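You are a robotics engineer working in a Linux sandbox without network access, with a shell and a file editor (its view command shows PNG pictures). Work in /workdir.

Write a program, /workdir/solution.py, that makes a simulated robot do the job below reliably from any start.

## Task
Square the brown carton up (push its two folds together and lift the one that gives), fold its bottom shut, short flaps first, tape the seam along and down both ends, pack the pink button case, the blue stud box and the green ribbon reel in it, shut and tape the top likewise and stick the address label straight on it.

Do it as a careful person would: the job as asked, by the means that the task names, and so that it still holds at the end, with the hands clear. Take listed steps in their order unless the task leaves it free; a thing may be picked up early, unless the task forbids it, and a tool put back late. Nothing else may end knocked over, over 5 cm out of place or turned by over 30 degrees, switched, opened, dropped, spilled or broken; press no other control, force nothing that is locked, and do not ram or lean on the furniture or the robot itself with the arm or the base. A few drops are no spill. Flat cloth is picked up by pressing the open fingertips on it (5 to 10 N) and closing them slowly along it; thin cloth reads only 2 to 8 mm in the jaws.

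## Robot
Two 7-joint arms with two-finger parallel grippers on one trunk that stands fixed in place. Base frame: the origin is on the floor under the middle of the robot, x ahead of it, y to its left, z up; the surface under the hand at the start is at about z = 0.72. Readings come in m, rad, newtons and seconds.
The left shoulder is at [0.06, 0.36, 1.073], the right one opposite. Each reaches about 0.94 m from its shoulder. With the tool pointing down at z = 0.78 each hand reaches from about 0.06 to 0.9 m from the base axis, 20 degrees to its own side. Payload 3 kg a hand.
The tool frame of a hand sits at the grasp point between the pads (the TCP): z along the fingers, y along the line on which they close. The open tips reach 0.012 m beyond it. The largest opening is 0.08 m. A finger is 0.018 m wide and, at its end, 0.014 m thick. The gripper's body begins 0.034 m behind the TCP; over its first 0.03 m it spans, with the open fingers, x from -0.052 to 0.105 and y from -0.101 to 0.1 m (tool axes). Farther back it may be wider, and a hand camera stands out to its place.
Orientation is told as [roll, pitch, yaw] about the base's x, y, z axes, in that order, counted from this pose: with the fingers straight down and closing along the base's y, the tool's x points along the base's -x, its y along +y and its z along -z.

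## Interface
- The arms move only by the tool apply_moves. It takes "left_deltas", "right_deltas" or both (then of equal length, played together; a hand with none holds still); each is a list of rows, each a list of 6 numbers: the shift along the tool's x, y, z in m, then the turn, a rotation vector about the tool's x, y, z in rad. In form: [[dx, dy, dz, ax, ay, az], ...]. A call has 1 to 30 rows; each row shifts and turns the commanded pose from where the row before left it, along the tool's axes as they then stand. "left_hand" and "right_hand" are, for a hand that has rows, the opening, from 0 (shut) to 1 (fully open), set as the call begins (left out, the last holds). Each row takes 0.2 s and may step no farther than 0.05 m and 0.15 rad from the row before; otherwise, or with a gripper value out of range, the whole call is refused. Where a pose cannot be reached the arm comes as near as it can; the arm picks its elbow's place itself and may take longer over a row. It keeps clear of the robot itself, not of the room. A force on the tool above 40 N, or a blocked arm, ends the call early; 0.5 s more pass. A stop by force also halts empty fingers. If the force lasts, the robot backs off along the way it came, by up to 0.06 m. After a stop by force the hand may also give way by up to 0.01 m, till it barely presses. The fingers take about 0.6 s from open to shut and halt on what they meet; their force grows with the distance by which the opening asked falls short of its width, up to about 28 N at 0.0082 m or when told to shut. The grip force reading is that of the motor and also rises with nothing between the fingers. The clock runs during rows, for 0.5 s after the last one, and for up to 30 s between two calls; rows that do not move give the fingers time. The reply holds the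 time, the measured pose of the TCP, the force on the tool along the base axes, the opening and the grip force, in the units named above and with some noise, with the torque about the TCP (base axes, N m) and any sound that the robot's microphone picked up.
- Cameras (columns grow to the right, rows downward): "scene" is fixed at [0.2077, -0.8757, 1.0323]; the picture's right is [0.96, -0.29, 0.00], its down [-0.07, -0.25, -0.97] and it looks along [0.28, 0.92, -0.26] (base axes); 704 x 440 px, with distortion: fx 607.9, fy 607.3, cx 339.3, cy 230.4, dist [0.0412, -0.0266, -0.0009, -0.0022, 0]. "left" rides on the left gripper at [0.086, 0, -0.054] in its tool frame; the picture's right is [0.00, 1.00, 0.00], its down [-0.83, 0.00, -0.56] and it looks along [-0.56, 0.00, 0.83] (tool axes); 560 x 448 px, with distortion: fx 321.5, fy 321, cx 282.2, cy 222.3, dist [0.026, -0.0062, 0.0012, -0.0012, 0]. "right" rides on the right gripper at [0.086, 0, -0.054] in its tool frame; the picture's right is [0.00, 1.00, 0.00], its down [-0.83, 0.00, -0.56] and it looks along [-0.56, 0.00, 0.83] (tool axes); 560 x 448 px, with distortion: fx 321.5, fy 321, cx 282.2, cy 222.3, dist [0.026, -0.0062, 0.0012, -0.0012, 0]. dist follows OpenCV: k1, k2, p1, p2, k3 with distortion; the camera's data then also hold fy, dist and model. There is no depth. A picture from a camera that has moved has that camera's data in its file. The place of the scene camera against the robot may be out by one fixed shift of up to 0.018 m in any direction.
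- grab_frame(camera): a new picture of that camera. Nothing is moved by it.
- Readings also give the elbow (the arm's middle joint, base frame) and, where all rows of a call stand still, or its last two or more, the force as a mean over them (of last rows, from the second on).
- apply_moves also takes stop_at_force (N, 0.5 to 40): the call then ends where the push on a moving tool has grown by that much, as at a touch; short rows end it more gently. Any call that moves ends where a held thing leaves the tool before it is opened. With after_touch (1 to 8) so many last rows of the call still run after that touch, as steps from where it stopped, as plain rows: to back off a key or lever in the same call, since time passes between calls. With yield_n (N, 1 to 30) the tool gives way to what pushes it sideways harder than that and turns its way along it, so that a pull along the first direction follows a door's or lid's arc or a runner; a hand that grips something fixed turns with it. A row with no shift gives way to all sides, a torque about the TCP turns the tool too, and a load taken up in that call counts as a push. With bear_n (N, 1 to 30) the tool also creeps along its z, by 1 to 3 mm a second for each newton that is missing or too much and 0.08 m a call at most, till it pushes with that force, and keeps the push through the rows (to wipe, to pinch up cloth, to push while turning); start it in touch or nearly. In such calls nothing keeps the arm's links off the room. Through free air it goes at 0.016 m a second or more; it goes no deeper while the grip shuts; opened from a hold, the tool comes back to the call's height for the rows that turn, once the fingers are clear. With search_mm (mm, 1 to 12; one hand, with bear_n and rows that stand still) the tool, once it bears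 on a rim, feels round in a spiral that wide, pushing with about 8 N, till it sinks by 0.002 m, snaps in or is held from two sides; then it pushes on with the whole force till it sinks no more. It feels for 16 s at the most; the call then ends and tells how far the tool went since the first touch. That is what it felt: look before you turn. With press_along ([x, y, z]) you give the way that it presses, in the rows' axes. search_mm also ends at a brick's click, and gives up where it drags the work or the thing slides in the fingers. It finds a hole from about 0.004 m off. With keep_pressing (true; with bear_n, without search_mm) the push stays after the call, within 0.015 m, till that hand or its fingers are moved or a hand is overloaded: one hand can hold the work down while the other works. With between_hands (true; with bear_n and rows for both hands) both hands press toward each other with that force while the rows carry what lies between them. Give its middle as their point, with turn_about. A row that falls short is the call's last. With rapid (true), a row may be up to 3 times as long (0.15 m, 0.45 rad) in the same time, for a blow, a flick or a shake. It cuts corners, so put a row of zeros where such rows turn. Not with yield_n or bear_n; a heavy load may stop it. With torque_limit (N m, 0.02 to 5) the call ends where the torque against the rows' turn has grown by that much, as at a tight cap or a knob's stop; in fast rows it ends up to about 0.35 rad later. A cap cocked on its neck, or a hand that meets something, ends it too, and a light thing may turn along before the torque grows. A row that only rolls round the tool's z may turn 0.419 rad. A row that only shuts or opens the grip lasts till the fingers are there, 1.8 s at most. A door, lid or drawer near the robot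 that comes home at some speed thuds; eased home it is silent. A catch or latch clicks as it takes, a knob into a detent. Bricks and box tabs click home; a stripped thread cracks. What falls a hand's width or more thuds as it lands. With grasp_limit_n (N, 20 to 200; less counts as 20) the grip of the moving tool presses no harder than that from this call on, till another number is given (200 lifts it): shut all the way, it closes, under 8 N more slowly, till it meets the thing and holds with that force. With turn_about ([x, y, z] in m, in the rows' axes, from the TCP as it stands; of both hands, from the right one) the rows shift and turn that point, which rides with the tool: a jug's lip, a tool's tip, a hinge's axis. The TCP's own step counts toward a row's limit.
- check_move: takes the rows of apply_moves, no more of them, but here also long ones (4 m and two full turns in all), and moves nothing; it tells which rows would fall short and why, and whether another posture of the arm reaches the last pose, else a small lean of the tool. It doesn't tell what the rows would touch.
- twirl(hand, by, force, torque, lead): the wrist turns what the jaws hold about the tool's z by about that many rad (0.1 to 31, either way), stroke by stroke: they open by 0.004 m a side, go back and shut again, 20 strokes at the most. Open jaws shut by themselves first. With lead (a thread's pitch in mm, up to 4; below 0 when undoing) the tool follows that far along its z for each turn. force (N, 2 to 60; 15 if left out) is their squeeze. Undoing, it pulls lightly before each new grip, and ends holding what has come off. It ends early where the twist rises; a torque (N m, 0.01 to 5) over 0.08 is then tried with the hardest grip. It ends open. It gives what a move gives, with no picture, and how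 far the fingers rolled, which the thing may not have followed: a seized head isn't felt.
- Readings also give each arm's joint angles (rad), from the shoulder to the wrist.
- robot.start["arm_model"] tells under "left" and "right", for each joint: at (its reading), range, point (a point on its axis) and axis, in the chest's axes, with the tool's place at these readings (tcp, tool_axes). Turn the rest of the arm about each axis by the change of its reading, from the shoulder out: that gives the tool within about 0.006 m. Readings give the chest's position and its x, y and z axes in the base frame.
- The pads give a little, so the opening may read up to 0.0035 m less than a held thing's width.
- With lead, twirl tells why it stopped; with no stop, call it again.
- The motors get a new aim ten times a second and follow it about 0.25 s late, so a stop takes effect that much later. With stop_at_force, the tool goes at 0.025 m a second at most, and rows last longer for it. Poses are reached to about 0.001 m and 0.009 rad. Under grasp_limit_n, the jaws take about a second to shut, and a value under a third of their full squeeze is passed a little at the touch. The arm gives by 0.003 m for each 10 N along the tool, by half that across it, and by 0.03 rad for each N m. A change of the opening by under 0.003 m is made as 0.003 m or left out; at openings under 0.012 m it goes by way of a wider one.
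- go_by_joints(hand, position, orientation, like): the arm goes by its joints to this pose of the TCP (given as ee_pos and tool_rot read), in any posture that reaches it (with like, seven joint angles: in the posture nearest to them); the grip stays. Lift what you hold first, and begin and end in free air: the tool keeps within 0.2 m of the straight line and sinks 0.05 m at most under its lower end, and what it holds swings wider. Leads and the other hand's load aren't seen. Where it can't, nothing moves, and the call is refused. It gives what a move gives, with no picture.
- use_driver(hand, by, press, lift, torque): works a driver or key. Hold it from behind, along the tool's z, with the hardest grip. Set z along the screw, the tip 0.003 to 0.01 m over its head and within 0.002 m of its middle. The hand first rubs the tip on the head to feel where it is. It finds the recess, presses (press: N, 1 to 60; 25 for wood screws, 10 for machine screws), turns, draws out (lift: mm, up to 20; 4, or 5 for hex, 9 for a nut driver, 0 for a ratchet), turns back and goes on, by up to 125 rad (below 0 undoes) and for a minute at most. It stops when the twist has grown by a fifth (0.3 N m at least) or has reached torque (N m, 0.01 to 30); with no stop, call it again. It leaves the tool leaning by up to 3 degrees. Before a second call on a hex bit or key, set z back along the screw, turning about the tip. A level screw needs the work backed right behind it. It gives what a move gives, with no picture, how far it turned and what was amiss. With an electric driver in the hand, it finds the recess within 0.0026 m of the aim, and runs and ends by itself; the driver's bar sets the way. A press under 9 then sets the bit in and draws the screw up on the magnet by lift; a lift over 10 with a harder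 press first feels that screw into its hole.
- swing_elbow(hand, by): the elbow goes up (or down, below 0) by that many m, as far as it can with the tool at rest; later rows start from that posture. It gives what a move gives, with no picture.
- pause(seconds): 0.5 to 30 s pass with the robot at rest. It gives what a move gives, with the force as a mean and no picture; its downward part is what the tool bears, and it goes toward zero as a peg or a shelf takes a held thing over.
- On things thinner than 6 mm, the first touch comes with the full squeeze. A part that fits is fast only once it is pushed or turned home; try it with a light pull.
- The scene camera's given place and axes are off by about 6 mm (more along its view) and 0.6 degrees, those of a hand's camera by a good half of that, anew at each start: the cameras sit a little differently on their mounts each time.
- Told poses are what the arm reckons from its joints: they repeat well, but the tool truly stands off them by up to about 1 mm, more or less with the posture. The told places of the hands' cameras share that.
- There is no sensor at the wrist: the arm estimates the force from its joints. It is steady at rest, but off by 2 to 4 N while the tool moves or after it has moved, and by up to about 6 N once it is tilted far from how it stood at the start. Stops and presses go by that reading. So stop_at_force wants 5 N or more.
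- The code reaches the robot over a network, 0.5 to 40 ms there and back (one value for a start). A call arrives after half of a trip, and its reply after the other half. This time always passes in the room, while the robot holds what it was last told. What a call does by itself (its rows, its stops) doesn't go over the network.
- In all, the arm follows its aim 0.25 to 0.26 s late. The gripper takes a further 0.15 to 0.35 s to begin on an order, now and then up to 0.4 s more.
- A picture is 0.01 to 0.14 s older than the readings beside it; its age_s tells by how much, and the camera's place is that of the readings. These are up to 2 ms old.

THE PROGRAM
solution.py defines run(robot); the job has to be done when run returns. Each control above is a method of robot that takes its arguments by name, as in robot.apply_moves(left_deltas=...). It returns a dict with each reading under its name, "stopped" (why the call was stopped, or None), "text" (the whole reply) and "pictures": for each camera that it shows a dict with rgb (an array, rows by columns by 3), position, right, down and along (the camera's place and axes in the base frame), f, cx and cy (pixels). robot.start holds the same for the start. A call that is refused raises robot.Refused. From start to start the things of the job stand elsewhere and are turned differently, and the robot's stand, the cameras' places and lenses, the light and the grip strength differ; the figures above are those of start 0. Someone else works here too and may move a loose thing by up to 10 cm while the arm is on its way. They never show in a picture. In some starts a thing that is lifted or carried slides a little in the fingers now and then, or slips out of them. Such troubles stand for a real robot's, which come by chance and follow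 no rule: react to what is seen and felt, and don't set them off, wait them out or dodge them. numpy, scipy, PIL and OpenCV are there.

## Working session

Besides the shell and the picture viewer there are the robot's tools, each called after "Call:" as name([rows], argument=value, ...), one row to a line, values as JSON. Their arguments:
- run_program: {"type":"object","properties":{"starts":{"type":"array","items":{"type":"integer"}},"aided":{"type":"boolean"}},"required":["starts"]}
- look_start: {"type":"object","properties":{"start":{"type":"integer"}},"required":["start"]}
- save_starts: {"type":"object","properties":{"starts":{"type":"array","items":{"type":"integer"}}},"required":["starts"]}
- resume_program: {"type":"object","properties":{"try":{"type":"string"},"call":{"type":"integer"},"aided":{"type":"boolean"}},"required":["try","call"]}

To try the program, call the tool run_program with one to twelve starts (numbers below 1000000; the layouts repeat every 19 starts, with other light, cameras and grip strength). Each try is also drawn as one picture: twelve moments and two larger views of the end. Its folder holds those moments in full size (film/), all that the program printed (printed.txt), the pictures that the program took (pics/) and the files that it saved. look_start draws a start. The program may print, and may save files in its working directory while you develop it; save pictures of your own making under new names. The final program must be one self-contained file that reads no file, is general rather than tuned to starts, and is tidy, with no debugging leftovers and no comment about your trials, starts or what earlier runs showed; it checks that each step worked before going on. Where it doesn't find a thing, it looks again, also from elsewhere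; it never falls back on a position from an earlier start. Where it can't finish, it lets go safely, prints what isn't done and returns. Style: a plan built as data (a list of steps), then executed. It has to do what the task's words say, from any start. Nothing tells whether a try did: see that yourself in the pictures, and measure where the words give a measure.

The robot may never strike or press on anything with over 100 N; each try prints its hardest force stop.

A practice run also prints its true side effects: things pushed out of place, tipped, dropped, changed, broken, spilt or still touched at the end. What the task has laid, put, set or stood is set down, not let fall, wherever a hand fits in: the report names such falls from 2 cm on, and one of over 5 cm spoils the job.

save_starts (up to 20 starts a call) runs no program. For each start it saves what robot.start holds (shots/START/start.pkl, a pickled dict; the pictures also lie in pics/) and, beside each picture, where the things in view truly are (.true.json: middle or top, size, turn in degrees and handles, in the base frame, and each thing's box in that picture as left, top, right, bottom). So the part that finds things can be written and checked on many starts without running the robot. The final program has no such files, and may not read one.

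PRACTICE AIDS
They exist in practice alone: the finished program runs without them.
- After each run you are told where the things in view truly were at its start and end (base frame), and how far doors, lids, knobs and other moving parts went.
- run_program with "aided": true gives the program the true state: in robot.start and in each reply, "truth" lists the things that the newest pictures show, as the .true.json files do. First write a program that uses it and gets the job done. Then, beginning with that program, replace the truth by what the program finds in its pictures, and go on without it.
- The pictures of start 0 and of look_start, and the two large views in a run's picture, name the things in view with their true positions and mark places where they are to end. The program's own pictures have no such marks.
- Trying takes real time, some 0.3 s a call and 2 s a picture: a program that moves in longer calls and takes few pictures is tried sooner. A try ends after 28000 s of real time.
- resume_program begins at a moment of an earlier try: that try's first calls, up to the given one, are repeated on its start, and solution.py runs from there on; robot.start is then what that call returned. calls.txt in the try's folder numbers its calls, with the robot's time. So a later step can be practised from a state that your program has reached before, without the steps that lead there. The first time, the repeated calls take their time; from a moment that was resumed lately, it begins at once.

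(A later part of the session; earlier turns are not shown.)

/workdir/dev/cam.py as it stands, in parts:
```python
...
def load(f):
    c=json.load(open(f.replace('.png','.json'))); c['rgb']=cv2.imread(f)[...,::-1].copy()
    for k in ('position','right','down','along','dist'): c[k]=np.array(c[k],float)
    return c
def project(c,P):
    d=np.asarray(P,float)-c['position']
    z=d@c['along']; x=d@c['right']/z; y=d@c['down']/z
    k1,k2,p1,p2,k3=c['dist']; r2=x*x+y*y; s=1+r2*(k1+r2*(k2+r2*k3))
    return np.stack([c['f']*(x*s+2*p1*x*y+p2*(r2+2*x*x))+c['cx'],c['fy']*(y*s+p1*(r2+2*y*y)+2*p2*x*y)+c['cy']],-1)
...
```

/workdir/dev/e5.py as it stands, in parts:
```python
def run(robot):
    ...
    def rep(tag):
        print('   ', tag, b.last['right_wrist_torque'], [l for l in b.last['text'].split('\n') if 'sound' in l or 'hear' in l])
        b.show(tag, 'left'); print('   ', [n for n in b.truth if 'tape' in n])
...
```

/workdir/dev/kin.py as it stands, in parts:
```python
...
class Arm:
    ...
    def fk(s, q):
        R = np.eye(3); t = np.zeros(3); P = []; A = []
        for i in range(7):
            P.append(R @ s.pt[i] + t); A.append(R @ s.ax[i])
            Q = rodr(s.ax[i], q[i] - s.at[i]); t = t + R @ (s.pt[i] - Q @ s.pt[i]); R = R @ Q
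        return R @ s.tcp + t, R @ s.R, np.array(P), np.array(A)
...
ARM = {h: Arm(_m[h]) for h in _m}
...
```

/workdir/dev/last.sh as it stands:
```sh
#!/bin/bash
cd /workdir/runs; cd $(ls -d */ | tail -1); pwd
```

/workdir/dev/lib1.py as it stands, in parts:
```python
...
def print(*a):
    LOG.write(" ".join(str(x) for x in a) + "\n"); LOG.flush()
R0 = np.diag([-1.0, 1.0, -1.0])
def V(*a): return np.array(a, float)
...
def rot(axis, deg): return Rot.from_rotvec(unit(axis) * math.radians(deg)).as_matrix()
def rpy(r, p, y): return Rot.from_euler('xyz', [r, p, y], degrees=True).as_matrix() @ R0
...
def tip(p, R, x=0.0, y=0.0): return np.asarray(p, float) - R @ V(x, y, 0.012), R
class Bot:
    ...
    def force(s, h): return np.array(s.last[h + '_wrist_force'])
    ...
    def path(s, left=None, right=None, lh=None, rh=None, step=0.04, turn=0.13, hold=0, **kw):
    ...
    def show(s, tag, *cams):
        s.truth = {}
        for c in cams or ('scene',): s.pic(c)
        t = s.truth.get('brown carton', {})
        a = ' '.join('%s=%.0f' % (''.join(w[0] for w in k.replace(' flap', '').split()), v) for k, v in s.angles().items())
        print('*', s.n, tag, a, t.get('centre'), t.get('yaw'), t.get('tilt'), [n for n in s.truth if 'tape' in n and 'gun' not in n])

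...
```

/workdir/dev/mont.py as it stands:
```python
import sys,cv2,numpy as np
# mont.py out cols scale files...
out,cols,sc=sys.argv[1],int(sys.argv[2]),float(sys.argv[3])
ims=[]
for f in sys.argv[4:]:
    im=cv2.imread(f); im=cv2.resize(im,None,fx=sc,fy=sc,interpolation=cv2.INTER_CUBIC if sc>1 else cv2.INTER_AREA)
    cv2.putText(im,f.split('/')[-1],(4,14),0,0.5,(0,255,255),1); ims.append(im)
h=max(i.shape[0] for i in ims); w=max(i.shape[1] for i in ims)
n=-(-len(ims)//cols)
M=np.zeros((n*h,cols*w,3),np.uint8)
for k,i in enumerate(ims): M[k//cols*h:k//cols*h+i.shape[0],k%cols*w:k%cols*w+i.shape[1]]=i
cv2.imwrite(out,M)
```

```bash
cd /workdir/dev; cat > k2.py <<'EOF'
from kin import *
import pickle
def chain(h,q):
    a=ARM[h]; p,R,P,A=a.fk(q); return p,R,P,A
for h,q in (('left',[0.682, 0.724, 0.576, 1.613, -1.04, 1.525, -0.672]),('right',[-0.18, 1.295, 1.206, 0.639, 0.469, 2.789, 1.585])):
    p,R,P,A=chain(h,q); print(h,p); print(np.c_[P,A])
print(pickle.load(open('/workdir/shots/8/start.pkl','rb'))['arm_model'])
for i in range(19):
    s=pickle.load(open('/workdir/shots/%d/start.pkl'%i,'rb')); m=s['arm_model']; print(i,s['chest position'],s['chest axes'][0],m['left']['point'][1],m['right']['point'][1], s['left_ee_pos'], s['right_ee_pos'])
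EOF
python3 k2.py
```

```text
left [ 0.431 -0.147  0.904]
[[ 0.06   0.36   1.073  0.     0.    -1.   ]
 [ 0.06   0.36   1.073  0.63   0.776  0.   ]
 [ 0.222  0.228  1.31  -0.514  0.418 -0.749]
 [ 0.234  0.16   1.264  0.845  0.394 -0.361]
 [ 0.324 -0.184  1.098 -0.122  0.8    0.587]
 [ 0.324 -0.184  1.098  0.876 -0.19   0.443]
 [ 0.384 -0.2    0.974 -0.471 -0.531  0.704]]
right [ 0.55  -0.179  1.172]
[[ 0.06  -0.36   1.073  0.     0.     1.   ]
 [ 0.06  -0.36   1.073  0.179  0.984  0.   ]
 [ 0.359 -0.414  1.159  0.947 -0.172  0.272]
 [ 0.381 -0.34   1.131 -0.186  0.396  0.899]
 [ 0.762 -0.255  1.172  0.917  0.399  0.014]
 [ 0.762 -0.255  1.172 -0.006 -0.02   1.   ]
 [ 0.65  -0.173  1.173 -0.998 -0.058 -0.008]]
{'left': {'at': [0.07749, 0.11781, -0.01379, 2.12127, 0.00105, 0.90111, 0.06336], 'range': [[-2.86234, 2.86234], [-1.72788, 1.72788], [-2.86234, 2.86234], [0.10472, 3.03687], [-2.86234, 2.86234], [-0.57596, 3.12414], [-3.64774, 2.07694]], 'point': [[0.06, 0.36, 0.0], [0.06, 0.36, 0.0], [0.097, 0.3571, 0.3138], [0.1788, 0.3519, 0.3041], [0.5306, 0.3297, 0.1309], [0.5306, 0.3297, 0.1309], [0.6186, 0.3242, 0.024]], 'axis': [[0.0, 0.0, -1.0], [0.0775, 0.997, 0.0], [-0.1172, 0.0091, -0.9931], [0.0638, 0.998, 0.0016], [-0.7833, 0.0491, 0.6197], [0.0632, 0.998, 0.0008], [-0.0015, -0.0007, 1.0]], 'slides': [False, False, False, False, False, False, False], 'tcp': [0.6187, 0.3243, -0.076], 'tool_axes': [[-1.0, -0.0001, -0.0015], [-0.0001, 1.0, 0.0007], [0.0015, 0.0007, -1.0]]}, 'right': {'at': [0.32498, -0.08029, 0.08639, 2.31605, 0.00908, 0.90443, 0.40596], 'range': [[-2.86234, 2.86234], [-1.72788, 1.72788], [-2.86234, 2.86234], [0.10472, 3.03687], [-2.86234, 2.86234], [-0.57596, 3.12414], [-3.64774, 2.07694]], 'point': [[0.06, -0.36, 0.0], [0.06, -0.36, 0.0], [0.036, -0.3681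, 0.315], [0.1114, -0.3352, 0.3216], [0.4355, -0.1952, 0.1495], [0.4355, -0.1952, 0.1495], [0.5164, -0.1604, 0.0426]], 'axis': [[0.0, 0.0, 1.0], [-0.3192, 0.9477, 0.0], [-0.076, -0.0256, 0.9968], [-0.3996, 0.9167, -0.0069], [0.7229, 0.3105, -0.6172], [-0.3945, 0.9189, 0.0002], [0.0009, 0.0006, -1.0]], 'slides': [False, False, False, False, False, False, False], 'tcp': [0.5165, -0.1604, -0.0574], 'tool_axes': [[-1.0, 0.0004, -0.0009], [0.0004, 1.0, 0.0006], [0.0009, 0.0006, -1.0]]}}
0 [0.0001, -0.0, 1.0729] [1.0, 0.0004, 0.0] [0.06, 0.36, 0.0] [0.06, -0.36, 0.0] [0.6031, 0.1695, 0.9813] [0.4449, -0.2754, 0.9825]
1 [-0.0001, 0.0, 1.0729] [1.0, 0.0004, 0.0] [0.06, 0.36, 0.0] [0.06, -0.36, 0.0] [0.6746, 0.1837, 1.0044] [0.4887, -0.2861, 1.005]
2 [-0.0001, -0.0, 1.0731] [1.0, 0.0004, 0.0] [0.06, 0.36, 0.0] [0.06, -0.36, 0.0] [0.6763, 0.1661, 1.0109] [0.5771, -0.3731, 1.0501]
3 [-0.0001, -0.0, 1.0729] [1.0, 0.0004, 0.0] [0.06, 0.36, 0.0] [0.06, -0.36, 0.0] [0.4837, 0.0478, 0.9782] [0.5569, -0.3894, 0.9776]
4 [-0.0, -0.0, 1.0731] [1.0, 0.0004, 0.0] [0.06, 0.36, 0.0] [0.06, -0.36, 0.0] [0.5242, 0.2738, 1.0106] [0.5543, -0.2138, 0.9673]
5 [-0.0001, -0.0, 1.0729] [1.0, 0.0004, 0.0] [0.06, 0.36, 0.0] [0.06, -0.36, 0.0] [0.6688, 0.0148, 0.9851] [0.3979, -0.3564, 1.0076]
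6 [0.0, -0.0003, 1.0731] [1.0, 0.0004, 0.0] [0.06, 0.36, 0.0] [0.06, -0.36, 0.0] [0.4768, 0.2318, 1.0597] [0.6441, -0.2352, 1.0178]
7 [0.0, -0.0001, 1.0729] [1.0, 0.0004, 0.0] [0.06, 0.36, 0.0] [0.06, -0.36, 0.0] [0.6264, 0.1903, 0.9907] [0.4799, -0.2662, 1.0]
8 [0.0, -0.0, 1.0727] [1.0, 0.0004, 0.0] [0.06, 0.36, 0.0] [0.06, -0.36, 0.0] [0.6185, 0.3244, 0.9971] [0.5166, -0.1603, 1.0155]
9 [-0.0001, 0.0002, 1.0727] [1.0, 0.0, 0.0] [0.06, 0.36, 0.0] [0.06, -0.36, 0.0] [0.599, 0.2084, 1.0026] [0.5657, -0.2966, 0.9889]
10 [-0.0001, -0.0, 1.0729] [1.0, 0.0004, 0.0] [0.06, 0.36, 0.0] [0.06, -0.36, 0.0] [0.5495, 0.1298, 1.0288] [0.4224, -0.3667, 1.0052]
11 [0.0, 0.0001, 1.0731] [1.0, 0.0, 0.0] [0.06, 0.36, 0.0] [0.06, -0.36, 0.0] [0.6403, 0.2329, 1.031] [0.6072, -0.2976, 0.9811]
12 [0.0001, 0.0001, 1.073] [1.0, 0.0, 0.0] [0.06, 0.36, 0.0] [0.06, -0.36, 0.0] [0.5423, 0.142, 1.046] [0.5012, -0.4029, 0.9854]
13 [0.0, -0.0001, 1.073] [1.0, 0.0004, 0.0] [0.06, 0.36, 0.0] [0.06, -0.36, 0.0] [0.5411, 0.1212, 0.9965] [0.5404, -0.3857, 1.0174]
14 [-0.0, -0.0, 1.0731] [1.0, 0.0004, 0.0] [0.06, 0.36, 0.0] [0.06, -0.36, 0.0] [0.6003, 0.1995, 0.9877] [0.4734, -0.2977, 0.9666]
15 [0.0001, 0.0, 1.073] [1.0, 0.0004, 0.0] [0.06, 0.36, 0.0] [0.06, -0.36, 0.0] [0.4075, 0.0469, 1.0513] [0.5215, -0.4325, 1.0584]
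16 [0.0, 0.0001, 1.0731] [1.0, 0.0004, 0.0] [0.06, 0.36, 0.0] [0.06, -0.36, 0.0] [0.4765, 0.2343, 0.9851] [0.6218, -0.2618, 1.0065]
17 [0.0002, 0.0001, 1.073] [1.0, 0.0004, 0.0] [0.06, 0.36, 0.0] [0.06, -0.36, 0.0] [0.5358, 0.1472, 1.0491] [0.5723, -0.3829, 0.9958]
18 [-0.0, -0.0001, 1.073] [1.0, 0.0004, 0.0] [0.06, 0.36, 0.0] [0.06, -0.36, 0.0] [0.4788, 0.0758, 1.0] [0.557, -0.3817, 0.9752]
```

```bash
cd /workdir/dev; cat > e17.py <<'EOF'
def run(robot):
    b = Bot(robot, (45, 179)); b.quiet = False
    c = V(0.429, -0.1005, 0.8888); Rc = rot(Z, 3.5); gp = V(-0.182, 0.033, 0)
    Rh = Rc @ rot(Z, -40) @ rot(Y, -50) @ rpy(0, 0, -180)
    H = lambda z: tip(c + Rc @ V(0, -0.055, z), Rh, -0.009)
    b.path(left=[(c + V(-0.03, 0.05, 0.16), rpy(0, 0, -135)), H(0.08), H(0.04)])
    b.path(left=[H(-0.005)], step=0.006, hold=2); b.show('held', 'left', 'scene')
    c[0] = b.truth['brown carton']['centre'][0] + 0.072
    def G(s, z, be):
        Rg = Rc @ rot(Z, 90) @ rot(Y, be) @ rot(X, 90); return c + Rc @ V(0, s, z) + Rg @ gp, Rg @ R0
    def rep(tag):
        print('   ', b.last['right_wrist_torque'], [l for l in b.last['text'].split('\n') if 'sound' in l or 'hear' in l]); b.show(tag, 'scene', 'left')
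    p, R = G(0.135, 0.04, 90)
    b.path(right=[(V(0.5, -0.4, 1.12), rot(Y, 45) @ R0), (V(0.52, -0.35, 1.15), R), (V(0.52, -0.1, 1.15), R), (p + V(0.04, 0, 0.0), R), (p, R)]); rep('over')
    b.path(right=[G(0.135, -0.05, 100)], step=0.02, hold=1); rep('beside')
EOF
cat lib1.py e17.py > ../solution.py
```

```text
(no output)
```

Call:
resume_program(try="045_start8", call=179, aided=true)

```text
start 8: the program ran to its end; ended at 456 s after 11 calls; force stops 0; side effects: carton back bottom is still touched; carton front bottom is still touched; tape gun is still touched; picture: runs/048_start8/film.png
truly, at the start (base frame, m): brown carton middle [0.363, -0.041, 0.722], turned -88.0 degrees; pink button case middle [0.306, 0.15, 0.735], turned 86.0 degrees; brown carton inside top [0.321, -0.042, 0.793], turned -88.0 degrees; blue stud box middle [0.434, 0.137, 0.736], turned -11.0 degrees; green ribbon reel middle [0.577, -0.101, 0.734], turned -7.0 degrees; address label middle [0.553, 0.198, 0.795], turned -106.0 degrees; label feeder middle [0.578, 0.191, 0.757], turned -106.0 degrees; brown carton back top flap middle [0.452, -0.177, 0.731], turned to 0.0 degrees (shut 90.0, open 0.0); leaflet middle [0.743, -0.11, 0.853], turned -90.0 degrees; brown carton back wall middle [0.368, -0.181, 0.731], turned to 178.0 degrees (shut 90.0, open 0.0); brown carton front top flap middle [0.447, -0.038, 0.722], turned to 0.0 degrees (shut 90.0, open 0.0); brown carton left top flap middle [0.441, -0.003, 0.728], turned to 0.0 degrees (shut 90.0, open 0.0); red tape gun middle [0.467, -0.401, 0.749], turned 3.0 degrees; brown carton left wall middle [0.362, -0.006, 0.728], turned to 2.0 degrees (shut 90.0, open 0.0); brown carton back bottom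 flap middle [0.285, -0.184, 0.731], turned to 0.0 degrees (shut 90.0, open 0.0); brown carton front bottom flap middle [0.279, -0.044, 0.722], turned to 0.0 degrees (shut 90.0, open 0.0)
truly, at the end (base frame, m): brown carton middle [0.355, -0.102, 0.839], turned -86.0 degrees; pink button case middle [0.301, 0.167, 0.735], turned 93.0 degrees; brown carton inside top [0.426, -0.097, 0.881], turned -86.0 degrees; blue stud box middle [0.436, 0.146, 0.736], turned -21.0 degrees; green ribbon reel middle [0.577, -0.101, 0.734], turned -7.0 degrees; address label middle [0.553, 0.206, 0.795], turned -110.0 degrees; brown carton right bottom flap middle [0.433, -0.172, 0.879], turned to 97.4 degrees (shut 90.0, open 0.0); brown carton back bottom flap middle [0.463, -0.102, 0.889], turned to 87.6 degrees (shut 90.0, open 0.0); brown carton front bottom flap middle [0.39, -0.1, 0.889], turned to 87.6 degrees (shut 90.0, open 0.0); red tape gun middle [0.434, 0.092, 1.049], turned -4.0 degrees; brown carton right wall middle [0.433, -0.207, 0.839], turned to 87.2 degrees (shut 90.0, open 0.0); brown carton back wall middle [0.499, -0.1, 0.839], turned to 92.8 degrees (shut 90.0, open 0.0); brown carton left bottom flap middle [0.421, -0.03, 0.88], turned to 95.9 degrees (shut 90.0, open 0.0); brown carton left wall middle [0.42, 0.006, 0.839], turned to 87.2 degrees (shut 90.0, open 0.0); brown carton front top flap middle [0.357, -0.102, 0.755], turned to 3.1 degrees (shut 90.0, open 0.0); brown carton back top flap middle [0.499, -0.1, 0.755], turned to -0.2 degrees (shut 90.0, open 0.0)
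truly, parts that move: brown carton back top flap turns from 90 (shut) to 0 (open) degrees: 0 at the start, -0.3 to 1.4 on the way, -0.2 at the end; brown carton back wall turns from 90 (shut) to 0 (open) degrees: 178 at the start, 92.8 to 178 on the way, 92.8 at the end; brown carton front top flap turns from 90 (shut) to 0 (open) degrees: 0 at the start, 0 to 3.3 on the way, 3.1 at the end; brown carton left top flap turns from 90 (shut) to 0 (open) degrees: 0 at the start, 0 to 0 on the way, -0 at the end; brown carton left wall turns from 90 (shut) to 0 (open) degrees: 2 at the start, 2 to 87.2 on the way, 87.2 at the end; brown carton back bottom flap turns from 90 (shut) to 0 (open) degrees: 0 at the start, 0 to 90.5 on the way, 87.6 at the end; brown carton front bottom flap turns from 90 (shut) to 0 (open) degrees: 0 at the start, 0 to 90.5 on the way, 87.6 at the end; brown carton left bottom flap turns from 90 (shut) to 0 (open) degrees: 95.9 at the start, 95.9 to 95.9 on the way, 95.9 at the end
```

```bash
cd /workdir; cat $(bash dev/last.sh)/log.txt
```

```text
  [181] l p=0.429 -0.153 0.943 e=-0.5 0.4 -0.4 0.3d F=1.8 -3.1 0.9 g=0.08
  [182] l p=0.430 -0.154 0.903 e=0.8 -0.2 4.8 0.2d F=0.8 -4.8 11.8 g=0.08
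* 184 held bb=90 bt=-0 bw=93 fb=90 ft=3 lb=96 lw=87 rb=97 rw=87 [0.355, -0.102, 0.839] -86.0 90 []
  TEXT ['the left forearm leant on something, up to 8 N']
  [185] r p=0.419 0.068 1.112 e=2.2 1.0 1.3 0.8d F=7.3 10.8 1.5 g=0.0218
    [0.41, -0.97, 0.87] []
* 187 over bb=90 bt=-0 bw=93 fb=90 ft=3 lb=96 lw=87 rb=97 rw=87 [0.355, -0.102, 0.839] -86.0 90 []
  STOP 188 stopped in row 3 (left hand): the arm was blocked (hand on something outside); the command
  [188] r p=0.420 0.076 1.089 e=0.0 0.0 0.0 0.0d F=5.1 10.8 -1.7 g=0.0218
    [0.29, -0.52, 0.76] []
* 190 beside bb=88 bt=-0 bw=93 fb=88 ft=3 lb=96 lw=87 rb=97 rw=87 [0.355, -0.102, 0.839] -86.0 90 []
```

View /workdir/runs/048_start8/film.png

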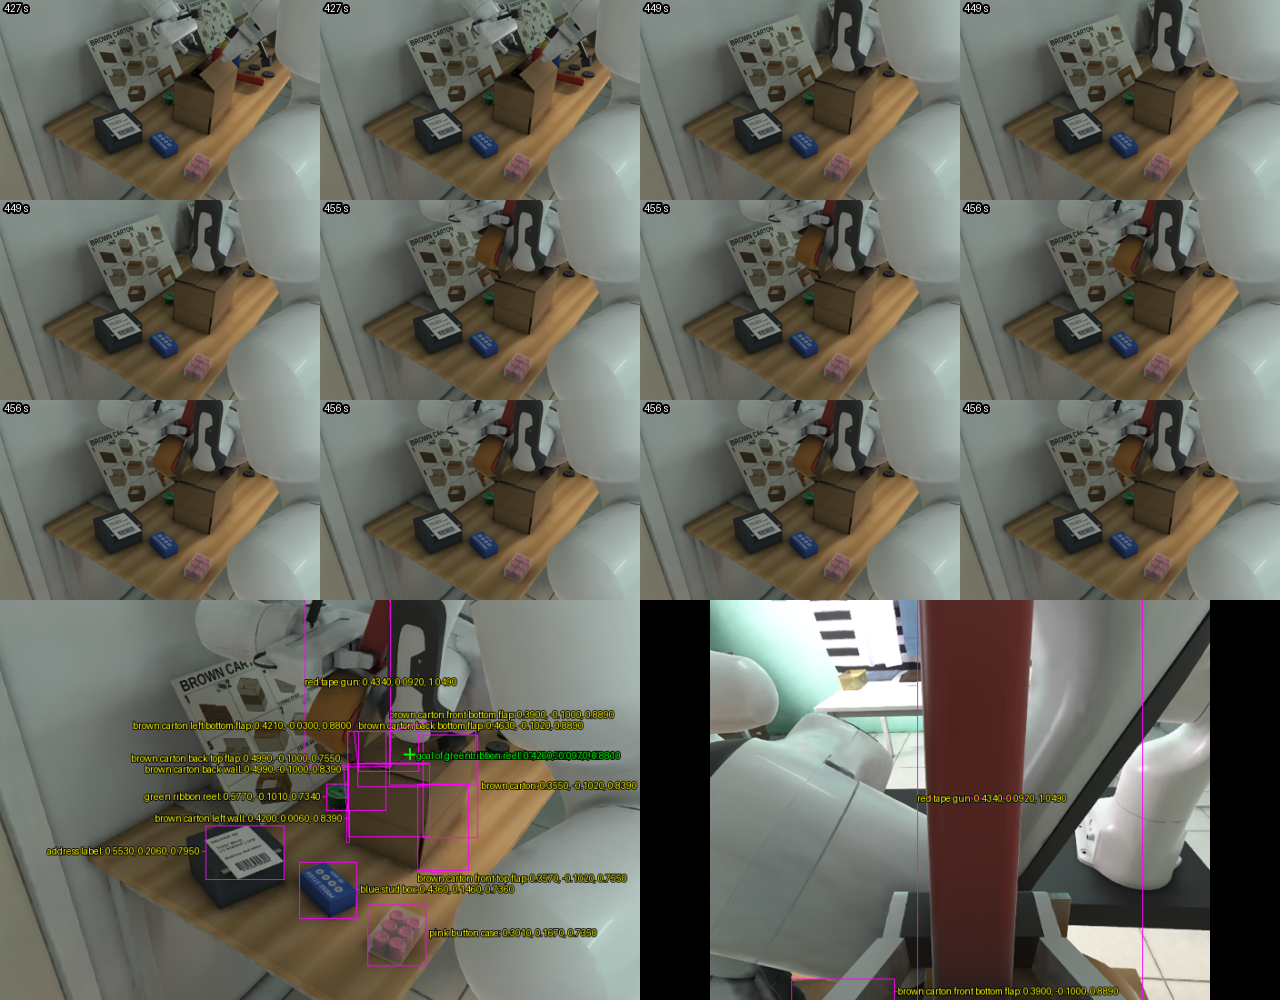

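```bash
cd /workdir/dev; cat > arm.py <<'EOF'
import math, numpy as np
from scipy.spatial.transform import Rotation as Rot
from kin import V, unit, rot, rpy, frame, X, Y, Z, R0
DH = [(0, 0, 0), (0, 0, -1), (0, 0.316, 1), (0.0825, 0, 1), (-0.0825, 0.384, -1), (0, 0, 1), (0.088, 0, 1)]
LIM = np.array([[-2.862, 2.862], [-1.728, 1.728], [-2.862, 2.862], [0.105, 3.037], [-2.862, 2.862], [-0.576, 3.124], [-3.648, 2.077]])
SPH = [
 [(0, -0.07, 0, .06), (0, -0.02, 0, .06), (0, 0, -0.12, .06), (0, 0, -0.18, .062), (0, 0, -0.26, .08)],
 [(0, 0, 0.02, .06), (0, 0, 0.07, .06), (0, -0.07, 0.03, .055), (0, -0.12, 0, .058), (0, -0.17, 0, .058)],
 [(0, 0, -0.06, .055), (0, 0, -0.1, .058), (0.04, 0.03, -0.035, .055), (0.0825, 0.06, 0, .053), (0.0825, 0.02, 0, .053)],
 [(0, 0, 0.02, .053), (0, 0, 0.06, .053), (-0.04, 0.035, 0.03, .055), (-0.0825, 0.105, 0, .058), (-0.0825, 0.06, 0, .055)],
 [(0, 0.045, 0, .05), (0, 0.08, 0, .052), (0, 0, -0.22, .056), (0, 0.04, -0.18, .05), (0, 0.07, -0.135, .038), (0, 0.085, -0.095, .035), (0, 0.092, -0.055, .036)],
 [(0, 0, 0, .05), (0.045, 0.015, 0, .05), (0.088, 0.038, 0, .05), (0.088, -0.01, 0, .05)],
 [(0, 0, 0.075, .047), (0.035, 0.035, 0.082, .03), (0.052, 0.052, 0.085, .024)]]
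HAND = [(0, y, z, .03) for y in (-.076, -.038, 0, .038, .076) for z in (-.058, -.085)] + [(-.04, 0, -.066, .024), (.09, 0, -.062, .026), (.055, 0, -.08, .02)]
def frames(h, q):
    sg = 1 if h == 'right' else -1
    th = [sg * q[0], q[1], sg * q[2], -q[3], sg * q[4], math.pi - q[5], sg * (q[6] + math.pi / 4)]
    R = np.eye(3); p = V(0.06, -0.36 * sg, 1.073); out = []
    for (a, d, al), t in zip(DH, th):
        p = p + R[:, 0] * a
        if al: R = R @ np.array([[1, 0, 0], [0, 0, -al], [0, al, 0]])
        p = p + R[:, 2] * d; c, s = math.cos(t), math.sin(t)
        R = R @ np.array([[c, -s, 0], [s, c, 0], [0, 0, 1]]); out.append((p, R))
    out.append((p + R[:, 2] * 0.207, R @ rot(Z, 180 - 45 * sg)))
    return out
def spheres(h, q):
    F = frames(h, q); o = []
    for k, ((p, R), S) in enumerate(zip(F, SPH + [HAND])):
        S = np.array(S); o.append(np.c_[p + S[:, :3] @ R.T, S[:, 3], np.full(len(S), k)])
    return np.vstack(o)
if __name__ == '__main__':
    import pickle, cam, cv2, sys, kin
    for h, q in (('left', [0.682, 0.724, 0.576, 1.613, -1.04, 1.525, -0.672]), ('right', [-0.18, 1.295, 1.206, 0.639, 0.469, 2.789, 1.585])):
        print(frames(h, q)[-1], kin.ARM[h].fk(q)[:2])
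    reps = pickle.load(open('/workdir/runs/048_start8/reps.pkl', 'rb')); r = reps[max(reps)]
    import glob
    fs = sorted(glob.glob('/workdir/runs/048_start8/pics/*scene.png'))[-1:]
    ims = []
    for f, r in ((fs[0], r), ('/workdir/shots/0/pics/000_scene.png', pickle.load(open('/workdir/shots/0/start.pkl', 'rb')))):
        c = cam.load(f); im = c['rgb'][..., ::-1].copy()
        for h in ('left', 'right'):
            for s in spheres(h, r[h + '_joint angles']):
                z = (s[:3] - c['position']) @ c['along']
                if z > 0.15:
                    uv = cam.project(c, s[:3])
                    if abs(uv).max() < 1500: cv2.circle(im, tuple(int(v) for v in uv), int(c['f'] * s[3] / z), (0, 255, 0) if h == 'left' else (0, 0, 255), 1)
        ims.append(im)
    cv2.imwrite('/tmp/o.png', np.hstack(ims))
EOF
python3 arm.py
```

```text
(array([ 0.431, -0.147,  0.904]), array([[ 0.466,  0.749,  0.471],
       [ 0.528, -0.663,  0.531],
       [ 0.71 ,  0.001, -0.704]])) (array([ 0.431, -0.147,  0.904]), array([[ 0.467,  0.749,  0.471],
       [ 0.528, -0.663,  0.531],
       [ 0.71 ,  0.001, -0.704]]))
(array([ 0.55 , -0.179,  1.172]), array([[-0.007, -0.058, -0.998],
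       [-0.006,  0.998, -0.058],
       [ 1.   ,  0.005, -0.008]])) (array([ 0.55 , -0.179,  1.172]), array([[-0.007, -0.058, -0.998],
       [-0.006,  0.998, -0.058],
       [ 1.   ,  0.005, -0.008]]))
```

View /tmp/o.png

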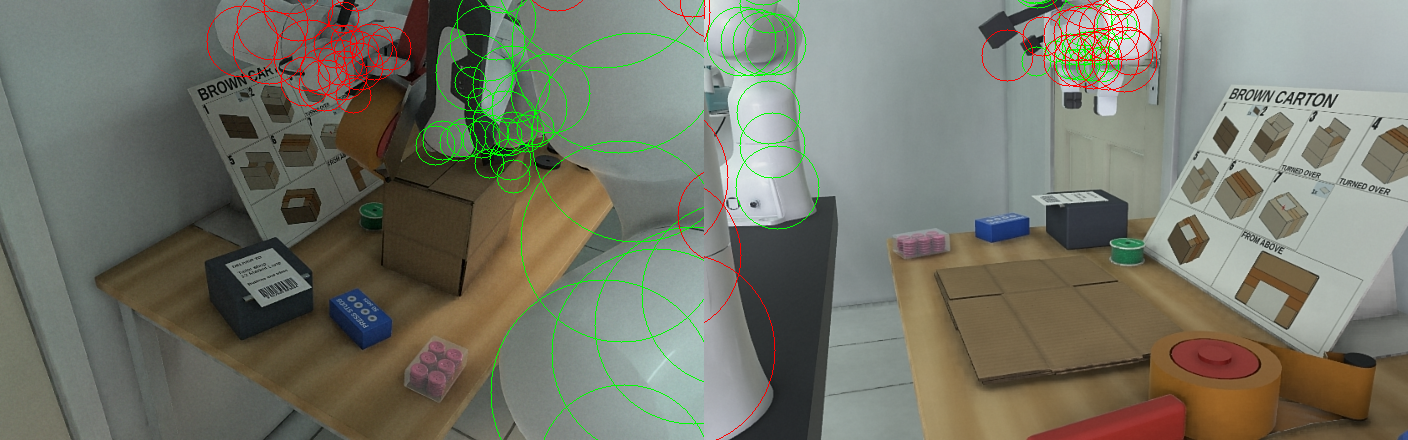

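```bash
cd /workdir/dev; cat > ik.py <<'EOF'
from arm import *
def dh(k, t):
    a, d, al = DH[k]; c, s = np.cos(t), np.sin(t); o = np.zeros_like(t); e = np.ones_like(t)
    Rz = np.stack([np.stack([c, -s, o], -1), np.stack([s, c, o], -1), np.stack([o, o, e], -1)], -2)
    Rx = np.array([[1, 0, 0], [0, 0, -al], [0, al, 0]]) if al else np.eye(3)
    return V(a, 0, 0) + Rx[:, 2] * d, Rx @ Rz
def std(h, q):
    sg = 1 if h == 'right' else -1
    return q * V(sg, 1, sg, -1, sg, -1, sg) + V(0, 0, 0, 0, 0, math.pi, sg * math.pi / 4)
def fkn(h, Q):
    sg = 1 if h == 'right' else -1; T = std(h, np.atleast_2d(Q)); n = len(T)
    R = np.tile(np.eye(3), (n, 1, 1)); p = np.tile(V(0.06, -0.36 * sg, 1.073), (n, 1)); out = []
    for k in range(7):
        d, M = dh(k, T[:, k]); p = p + R @ d; R = R @ M; out.append((p, R))
    out.append((p + R[:, :, 2] * 0.207, R @ rot(Z, 180 - 45 * sg)))
    return out
def sphn(h, Q, extra=()):
    o = []
    for (p, R), S in zip(fkn(h, Q), SPH + [HAND + list(extra)]):
        S = np.array(S); c = p[:, None] + np.einsum('nij,sj->nsi', R, S[:, :3]); o.append(np.concatenate([c, np.broadcast_to(S[:, 3:], c.shape[:2] + (1,))], -1))
    return np.concatenate(o, 1)
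def ik(h, p, R, n=96, mg=0.05):
    sg = 1 if h == 'right' else -1; S = V(0.06, -0.36 * sg, 1.073)
    q7 = np.linspace(LIM[6, 0] + mg, LIM[6, 1] - mg, n); t7 = sg * (q7 + math.pi / 4)
    R7 = R @ rot(Z, 45 * sg - 180); d7, M7 = dh(6, t7); R6 = R7 @ M7.transpose(0, 2, 1)
    p6 = p - 0.207 * R[:, 2] - R6 @ d7; v = S - p6; L = np.linalg.norm(v, axis=1)
    a, b = math.hypot(0.316, 0.0825), math.hypot(0.384, 0.0825)
    out = []
    with np.errstate(invalid='ignore'):
        t4 = np.arccos((a * a + b * b - L * L) / (2 * a * b)) + math.atan2(0.316, 0.0825) + math.atan2(0.384, 0.0825) - 2 * math.pi
        # shoulder seen from the wrist, in frame 4 (x, y); frame 5's z is frame 4's y
        sx = -0.0825 * np.cos(t4) - 0.316 * np.sin(t4) + 0.0825; sy = 0.0825 * np.sin(t4) - 0.316 * np.cos(t4) - 0.384
        v6 = np.einsum('nji,nj->ni', R6, v); r = np.hypot(v6[:, 0], v6[:, 1]); ph = np.arctan2(v6[:, 1], v6[:, 0])
        for s6 in (0, 1):
            w = np.arcsin(sy / r); t6 = ((w if s6 else math.pi - w) - ph + 1) % (2 * math.pi) - 1
            R5 = R6 @ dh(5, t6)[1].transpose(0, 2, 1); v5 = np.einsum('nji,nj->ni', R5, v)
            t5 = np.arctan2(-v5[:, 1] * np.sign(sx), v5[:, 0] * np.sign(sx))
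            R3 = R5 @ dh(4, t5)[1].transpose(0, 2, 1) @ dh(3, t4)[1].transpose(0, 2, 1)
            for s2 in (1, -1):
                t2 = s2 * np.arccos(R3[:, 2, 2]); t1 = np.arctan2(s2 * R3[:, 1, 2], s2 * R3[:, 0, 2]); t3 = np.arctan2(s2 * R3[:, 2, 1], -s2 * R3[:, 2, 0])
                out.append(np.stack([sg * t1, t2, sg * t3, -t4, sg * t5, math.pi - t6, q7], 1))
    Q = np.vstack(out); return Q[np.all((Q > LIM[:, 0] + mg) & (Q < LIM[:, 1] - mg), 1)]
def gap(A, B):
    """least clearance of every posture in A to every posture in B"""
    return np.array([(np.linalg.norm(a[None, :, None, :3] - B[:, None, :, :3], axis=-1) - a[None, :, None, 3] - B[:, None, :, 3]).min((1, 2)) for a in A])
def gun_spheres(gx=-0.182, psi=0):
    G = [(0, 0, z, .015) for z in (-.015, .015)] + [(-.04, .02, 0, .034), (-.106, .06, 0, .058)] + [(x, .033, 0, .019) for x in np.arange(-.18, -.29, -.026)]
    Rt = rot(Y, -psi) @ R0
    return [(*(Rt.T @ (V(*g[:3]) - V(gx, 0.033, 0))), g[3]) for g in G]
if __name__ == '__main__':
    for h, q in (('left', [0.682, 0.724, 0.576, 1.613, -1.04, 1.525, -0.672]), ('right', [-0.18, 1.295, 1.206, 0.639, 0.469, 2.789, 1.585])):
        p, R = frames(h, q)[-1]; Q = ik(h, p, R); P, Rr = fkn(h, Q)[-1]
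        print(len(Q), abs(P - p).max(), abs(Rr - R).max(), Q[np.argmin(abs(Q - q).sum(1))])
    import pickle
    print(gap(sphn('left', V(0.682, 0.724, 0.576, 1.613, -1.04, 1.525, -0.672)), sphn('right', V(-0.18, 1.295, 1.206, 0.639, 0.469, 2.789, 1.585))))
    reps = pickle.load(open('/workdir/runs/048_start8/reps.pkl', 'rb'))
    for k, r in reps.items():
        L = sphn('left', np.array(r['left_joint angles'])); print(k, r['left_joint angles'], r['right_joint angles'], gap(L, sphn('right', np.array(r['right_joint angles']), gun_spheres())))
EOF
python3 ik.py
```

```text
39 5.551115123125783e-16 5.551115123125783e-16 [ 0.769  0.69   0.458  1.619 -0.975  1.477 -0.697]
10 5.273559366969494e-16 4.440892098500626e-16 [-0.192  1.315  1.262  0.649  0.439  2.778  1.613]
[[0.003]]
180 [0.307, 0.281, 0.606, 2.136, -1.918, 0.316, -1.169] [-2.117, 1.021, 2.012, 2.648, -0.937, 1.278, 0.51] [[0.116]]
181 [0.288, 0.377, 0.642, 2.128, -2.068, 0.387, -1.052] [-2.117, 1.021, 2.012, 2.648, -0.937, 1.278, 0.51] [[0.129]]
182 [0.304, 0.473, 0.637, 2.11, -2.197, 0.452, -0.956] [-2.117, 1.021, 2.012, 2.648, -0.937, 1.278, 0.51] [[0.133]]
183 [0.304, 0.473, 0.637, 2.11, -2.197, 0.452, -0.956] [-2.117, 1.021, 2.012, 2.648, -0.937, 1.278, 0.51] [[0.133]]
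184 [0.304, 0.473, 0.637, 2.11, -2.197, 0.452, -0.956] [-2.117, 1.021, 2.012, 2.648, -0.937, 1.278, 0.51] [[0.133]]
185 [0.305, 0.473, 0.637, 2.112, -2.199, 0.454, -0.953] [0.108, 0.99, 0.831, 1.15, 0.597, 2.265, 1.171] [[0.018]]
186 [0.305, 0.473, 0.637, 2.112, -2.199, 0.454, -0.953] [0.108, 0.99, 0.831, 1.15, 0.597, 2.265, 1.171] [[0.018]]
187 [0.305, 0.473, 0.637, 2.112, -2.199, 0.454, -0.953] [0.108, 0.99, 0.831, 1.15, 0.597, 2.265, 1.171] [[0.018]]
188 [0.305, 0.469, 0.639, 2.114, -2.196, 0.454, -0.953] [0.145, 1.026, 0.801, 1.122, 0.578, 2.257, 1.19] [[0.031]]
189 [0.305, 0.469, 0.639, 2.114, -2.196, 0.454, -0.953] [0.145, 1.026, 0.801, 1.122, 0.578, 2.257, 1.19] [[0.031]]
190 [0.305, 0.469, 0.639, 2.114, -2.196, 0.454, -0.953] [0.145, 1.026, 0.801, 1.122, 0.578, 2.257, 1.19] [[0.031]]
```

```bash
cd /workdir/dev; cat > k3.py <<'EOF'
from ik import *
import pickle, cam, cv2, glob
reps = pickle.load(open('/workdir/runs/048_start8/reps.pkl', 'rb')); r=reps[185]
L = sphn('left', np.array(r['left_joint angles']))[0]; Rr=sphn('right', np.array(r['right_joint angles']), gun_spheres())[0]
D=np.linalg.norm(L[:,None,:3]-Rr[None,:,:3],axis=-1)-L[:,None,3]-Rr[None,:,3]
for k in np.argsort(D.ravel())[:6]:
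    i,j=np.unravel_index(k,D.shape); print(i,j,len(Rr),L[i],Rr[j],D[i,j])
print(r['text'])
f=sorted(glob.glob('/workdir/runs/048_start8/pics/*.png')); print(f)
EOF
python3 k3.py; python3 mont.py /tmp/o.png 2 1 $(ls /workdir/runs/048_start8/pics/*.png | tail -4)
```

```text
23 55 56 [0.336 0.056 1.239 0.05 ] [0.419 0.068 1.214 0.019] 0.01769159989463533
27 50 56 [ 0.371 -0.021  1.075  0.05 ] [0.419 0.095 1.036 0.058] 0.02355953665132552
23 54 56 [0.336 0.056 1.239 0.05 ] [0.419 0.068 1.188 0.019] 0.028632830813506694
22 55 56 [0.325 0.111 1.245 0.056] [0.419 0.068 1.214 0.019] 0.032461645935821765
24 55 56 [0.348 0.005 1.223 0.038] [0.419 0.068 1.214 0.019] 0.037564173400112574
27 51 56 [ 0.371 -0.021  1.075  0.05 ] [0.42  0.068 1.11  0.019] 0.03847867998187787
t: 455.0
left_ee_pos: [0.428, -0.1543, 0.903]
left_tool_rot: [-0.002, 0.874, 2.498]
left_wrist_force: [0.3, -3.9, 15.3]
left_wrist_torque: [0.32, 0.17, 0.3]
left_finger_gap: 0.08
left_gripper_force: 0.1
left_joint angles: [0.305, 0.473, 0.637, 2.112, -2.199, 0.454, -0.953]
left_elbow: [0.2389, 0.252, 1.324]
right_ee_pos: [0.4189, 0.0682, 1.1121]
right_tool_rot: [0.111, 1.558, 0.169]
right_wrist_force: [7.3, 10.8, 1.5]
right_wrist_torque: [0.41, -0.97, 0.87]
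right_finger_gap: 0.0218
right_gripper_force: 29.3
right_joint angles: [0.108, 0.99, 0.831, 1.15, 0.597, 2.265, 1.171]
right_elbow: [0.3461, -0.267, 1.2]
right joints allow a turn about the tool's z of: [1.047, -5.411]
the left forearm leant on something, up to 8 N
chest position: [-0.0004, -0.0, 1.0727]
chest axes: [[1.0, 0.0001, 0.0004], [-0.0001, 1.0, 0.0], [-0.0004, 0.0, 1.0]]
stops so far: 1, the hardest at 49 N
['/workdir/runs/048_start8/pics/232_left.png', '/workdir/runs/048_start8/pics/233_scene.png', '/workdir/runs/048_start8/pics/235_scene.png', '/workdir/runs/048_start8/pics/236_left.png', '/workdir/runs/048_start8/pics/238_scene.png', '/workdir/runs/048_start8/pics/239_left.png']
```

View /tmp/o.png

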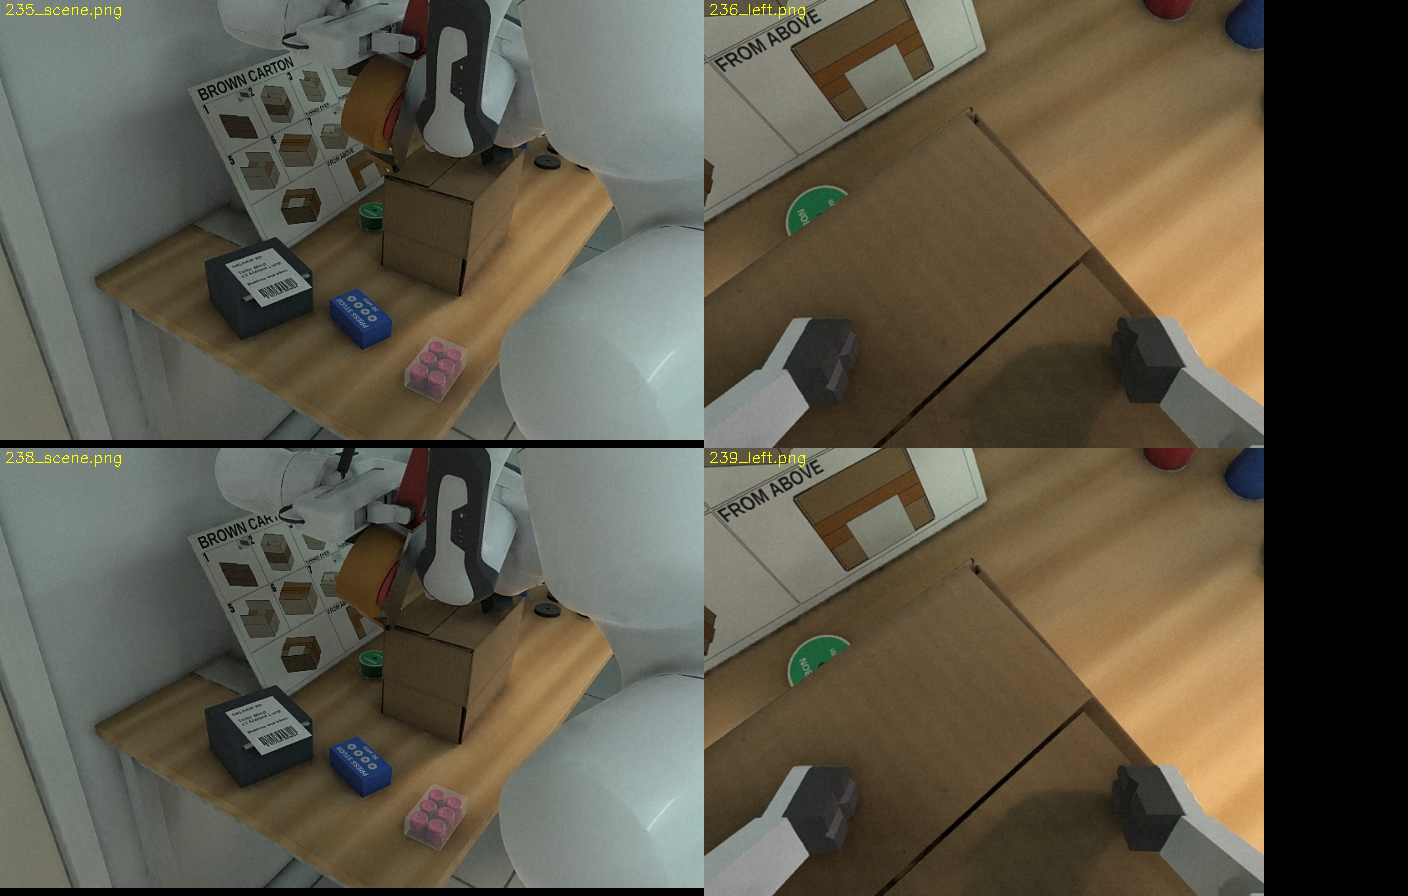

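```bash
cd /workdir/dev; sed -i 's/(0, 0.07, -0.135, .038), (0, 0.085, -0.095, .035), (0, 0.092, -0.055, .036)\]/(0, 0.0, -0.17, .055), (0, 0.05, -0.13, .052), (0, 0.065, -0.09, .05), (0, 0.075, -0.05, .05)]/' arm.py
cat > k4.py <<'EOF'
from ik import *
def tip(p, R, x=0.0, y=0.0): return np.asarray(p, float) - R @ V(x, y, 0.012), R
def gun_tool(o, Rg, psi, gx=-0.182): return o + Rg @ V(gx, 0.033, 0), Rg @ rot(Y, -psi) @ R0
def study(c, yaw, psi, gx=-0.182, top=3):
    Rc = rot(Z, yaw); G = lambda s, z, be: gun_tool(c + Rc @ V(0, s, z), Rc @ rot(Z, 90) @ rot(Y, be) @ rot(X, 90), psi, gx)
    first = [G(0.135, 0.04, 90), G(0.12, -0.05, 100), G(0.08, 0.012, 90)]
    last = [G(-0.11, 0.012, 35), G(-0.12, -0.05, 35), G(-0.12, -0.05, 60)]
    RQ = [ik('right', *p, n=48, mg=0.1) for p in first]; RQ = [q[(q[:, 1] > -0.5) & (abs(q[:, 0]) < 1.5)] for q in RQ]
    print(c, yaw, psi, 'postures', [len(q) for q in RQ], [len(ik('right', *p, n=48, mg=0.1)) for p in last])
    if min(len(q) for q in RQ) == 0: return
    RS = [sphn('right', q[::max(1, len(q) // 6)], gun_spheres(gx, psi)) for q in RQ]
    res = []
    for cam in (0, 180):
      for az in (-45, -25, 25, 45):
        for lean in ((20,) if cam == 0 else (30, 45, 60)):
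            Rh = Rc @ rot(Z, az) @ rot(Y, -lean) @ rpy(0, 0, -cam)
            Q = ik('left', *tip(c + Rc @ V(0, -0.055, 0), Rh, -0.009), n=32, mg=0.12); Q = Q[(Q[:, 1] > -0.5) & (abs(Q[:, 0]) < 1.8)] if len(Q) else Q
            if not len(Q): continue
            S = sphn('left', Q); g = np.min([gap(S, r).max(1) for r in RS], 0); gm = np.min([np.median(gap(S, r), 1) for r in RS], 0)
            k = np.argmax(g); res.append((round(g[k], 3), round(gm[k], 3), round(np.median(g), 3), cam, az, lean, np.round(Q[k], 2)))
    for r in sorted(res, key=lambda r: -r[0])[:top]: print('   ', *r)
if __name__ == '__main__':
    study(V(0.429, -0.1005, 0.889), 3.5, 0, top=6)
    for y in (-0.13, -0.27):
        for yaw in (0, -20, -40):
            study(V(0.45, y, 0.889), yaw, 0)
EOF
time python3 k4.py
```

```text
[ 0.429 -0.101  0.889] 3.5 0 postures [9, 8, 11] [46, 42, 45]
    0.004 0.004 0.004 180 -25 45 [ 1.68  0.73 -0.54  1.78  2.23 -0.34  1.78]
    0.002 0.002 0.002 180 -25 60 [ 0.66  0.41  0.38  2.16 -2.1   0.74 -0.7 ]
    -0.0 -0.029 -0.009 180 25 45 [ 1.54  0.58 -0.47  1.85 -0.68  0.93 -1.05]
    -0.002 -0.002 -0.029 180 -45 45 [ 1.22  0.49 -0.14  2.27  0.57 -0.41 -3.35]
    -0.01 -0.037 -0.031 180 25 60 [ 1.56  0.66 -0.42  1.79 -0.9   1.12 -0.87]
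    -0.012 -0.012 -0.05 0 -45 20 [ 1.68  0.49 -0.69  2.15  0.6   0.31 -0.17]
[ 0.45  -0.13   0.889] 0 0 postures [9, 8, 11] [46, 42, 46]
    0.004 0.004 -0.042 0 -45 20 [ 1.73  0.62 -0.77  2.    0.79  0.43 -0.34]
    0.004 0.004 0.004 180 -25 45 [ 1.62  0.81 -0.6   1.57  2.69 -0.33  1.25]
    0.004 -0.023 -0.014 180 25 60 [ 1.78  0.83 -0.74  1.72 -0.66  0.96 -1.05]
[ 0.45  -0.13   0.889] -20 0 postures [11, 9, 10] [49, 45, 48]
    0.063 0.01 0.063 180 25 60 [ 1.7   0.61 -0.61  1.95 -1.18  0.73 -0.87]
    0.062 0.006 0.062 180 25 45 [ 1.09  0.48 -0.    1.93 -1.18  0.78 -1.05]
    0.053 -0.016 0.036 0 25 20 [ 1.76  0.63 -0.77  1.95  0.17  0.59  1.07]
[ 0.45  -0.13   0.889] -40 0 postures [9, 10, 13] [52, 46, 49]
    0.072 0.072 0.072 180 25 60 [-0.04  1.05  1.29  2.19 -2.3   1.45 -1.05]
    0.062 0.062 0.062 180 25 45 [-0.1   1.1   1.36  2.12 -2.06  1.33 -1.23]
    0.06 0.043 0.06 180 45 45 [ 1.3   0.45 -0.21  2.   -1.11  0.72 -1.05]
[ 0.45  -0.27   0.889] 0 0 postures [16, 16, 27] [47, 37, 43]
    0.043 0.009 0.037 180 25 60 [ 0.87  1.58  1.45  0.76 -2.45  1.94 -1.23]
    0.028 -0.01 0.019 180 25 45 [ 1.69  1.38 -1.11  0.89  0.31  1.25 -1.58]
    0.026 -0.037 -0.005 0 25 20 [ 1.68  1.56 -1.57  0.89  1.23  1.47  1.25]
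[ 0.45  -0.27   0.889] -20 0 postures [11, 10, 15] [49, 40, 46]
    0.037 0.009 0.032 180 25 60 [ 1.7   1.   -0.66  1.39 -0.7   0.83 -1.23]
    0.035 0.017 0.035 180 25 30 [ 0.87  0.9   0.44  1.27 -0.99  1.07 -1.4 ]
    0.032 0.003 0.032 0 25 20 [ 1.22  0.85 -0.1   1.29 -0.32  0.92  1.43]
[ 0.45  -0.27   0.889] -40 0 postures [9, 11, 11] [51, 44, 47]
    0.053 0.039 0.053 0 25 20 [ 1.71  0.88 -0.72  1.52  0.38  0.7   0.72]
    0.052 0.028 0.052 180 25 45 [ 1.37  0.72 -0.28  1.62 -0.97  0.53 -1.4 ]
    0.051 0.03 0.051 0 45 20 [ 1.75  1.   -0.83  1.38  0.42  0.9   1.07]
real	0m3.959s
user	0m3.634s
sys	0m0.527s
```

```bash
cd /workdir/dev; cat > e19.py <<'EOF'
def run(robot):
    b = Bot(robot, (45, 179)); b.quiet = False
    c = V(0.429, -0.1005, 0.8888); Rc = rot(Z, 3.5); gp = V(-0.182, 0.033, 0)
    Rh = Rc @ rot(X, -35) @ rpy(0, 0, -90)
    H = lambda z: tip(c + Rc @ V(0, 0.085, z), Rh, 0.009)
    b.path(left=[(c + V(-0.03, 0.05, 0.16), rpy(0, 0, -90)), H(0.08), H(0.04)])
    b.path(left=[H(-0.005)], step=0.006, hold=2); b.show('held', 'left', 'scene')
    c[0] = b.truth['brown carton']['centre'][0] + 0.072
    def G(s, z, be):
        Rg = Rc @ rot(Z, 90) @ rot(Y, be) @ rot(X, 90); return c + Rc @ V(0, s, z) + Rg @ gp, Rg @ R0
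    def rep(tag):
        print('   ', b.force('left'), b.last['right_wrist_torque'], [l for l in b.last['text'].split('\n') if 'sound' in l or 'hear' in l]); b.show(tag, 'left')
    p, R = G(0.02, 0.04, 45)
    b.path(right=[(V(0.5, -0.4, 1.05), rot(Y, 45) @ R0), (V(0.48, -0.35, 1.1), R), (p, R)], hold=1); rep('over')
    b.path(right=[G(0.02, 0.009, 45)], step=0.004, hold=2); rep('press')
    b.path(right=[G(-0.03, 0.009, 45)], step=0.004); rep('drag')
    b.path(right=[G(-0.1085, 0.009, 35)], step=0.004); rep('end')
    b.path(right=[G(-0.1085 - 0.009 * math.sin(a), 0.009 * math.cos(a), 35) for a in (0.5, 1.0, 1.57)] + [G(-0.1175, -0.05, 35)], step=0.004); rep('down')
    for be in (45, 55, 65):
        b.path(right=[G(-0.1175, -0.05, be)], turn=0.04, hold=1); rep(be)
EOF
cat lib1.py e19.py > ../solution.py
```

```text
(no output)
```

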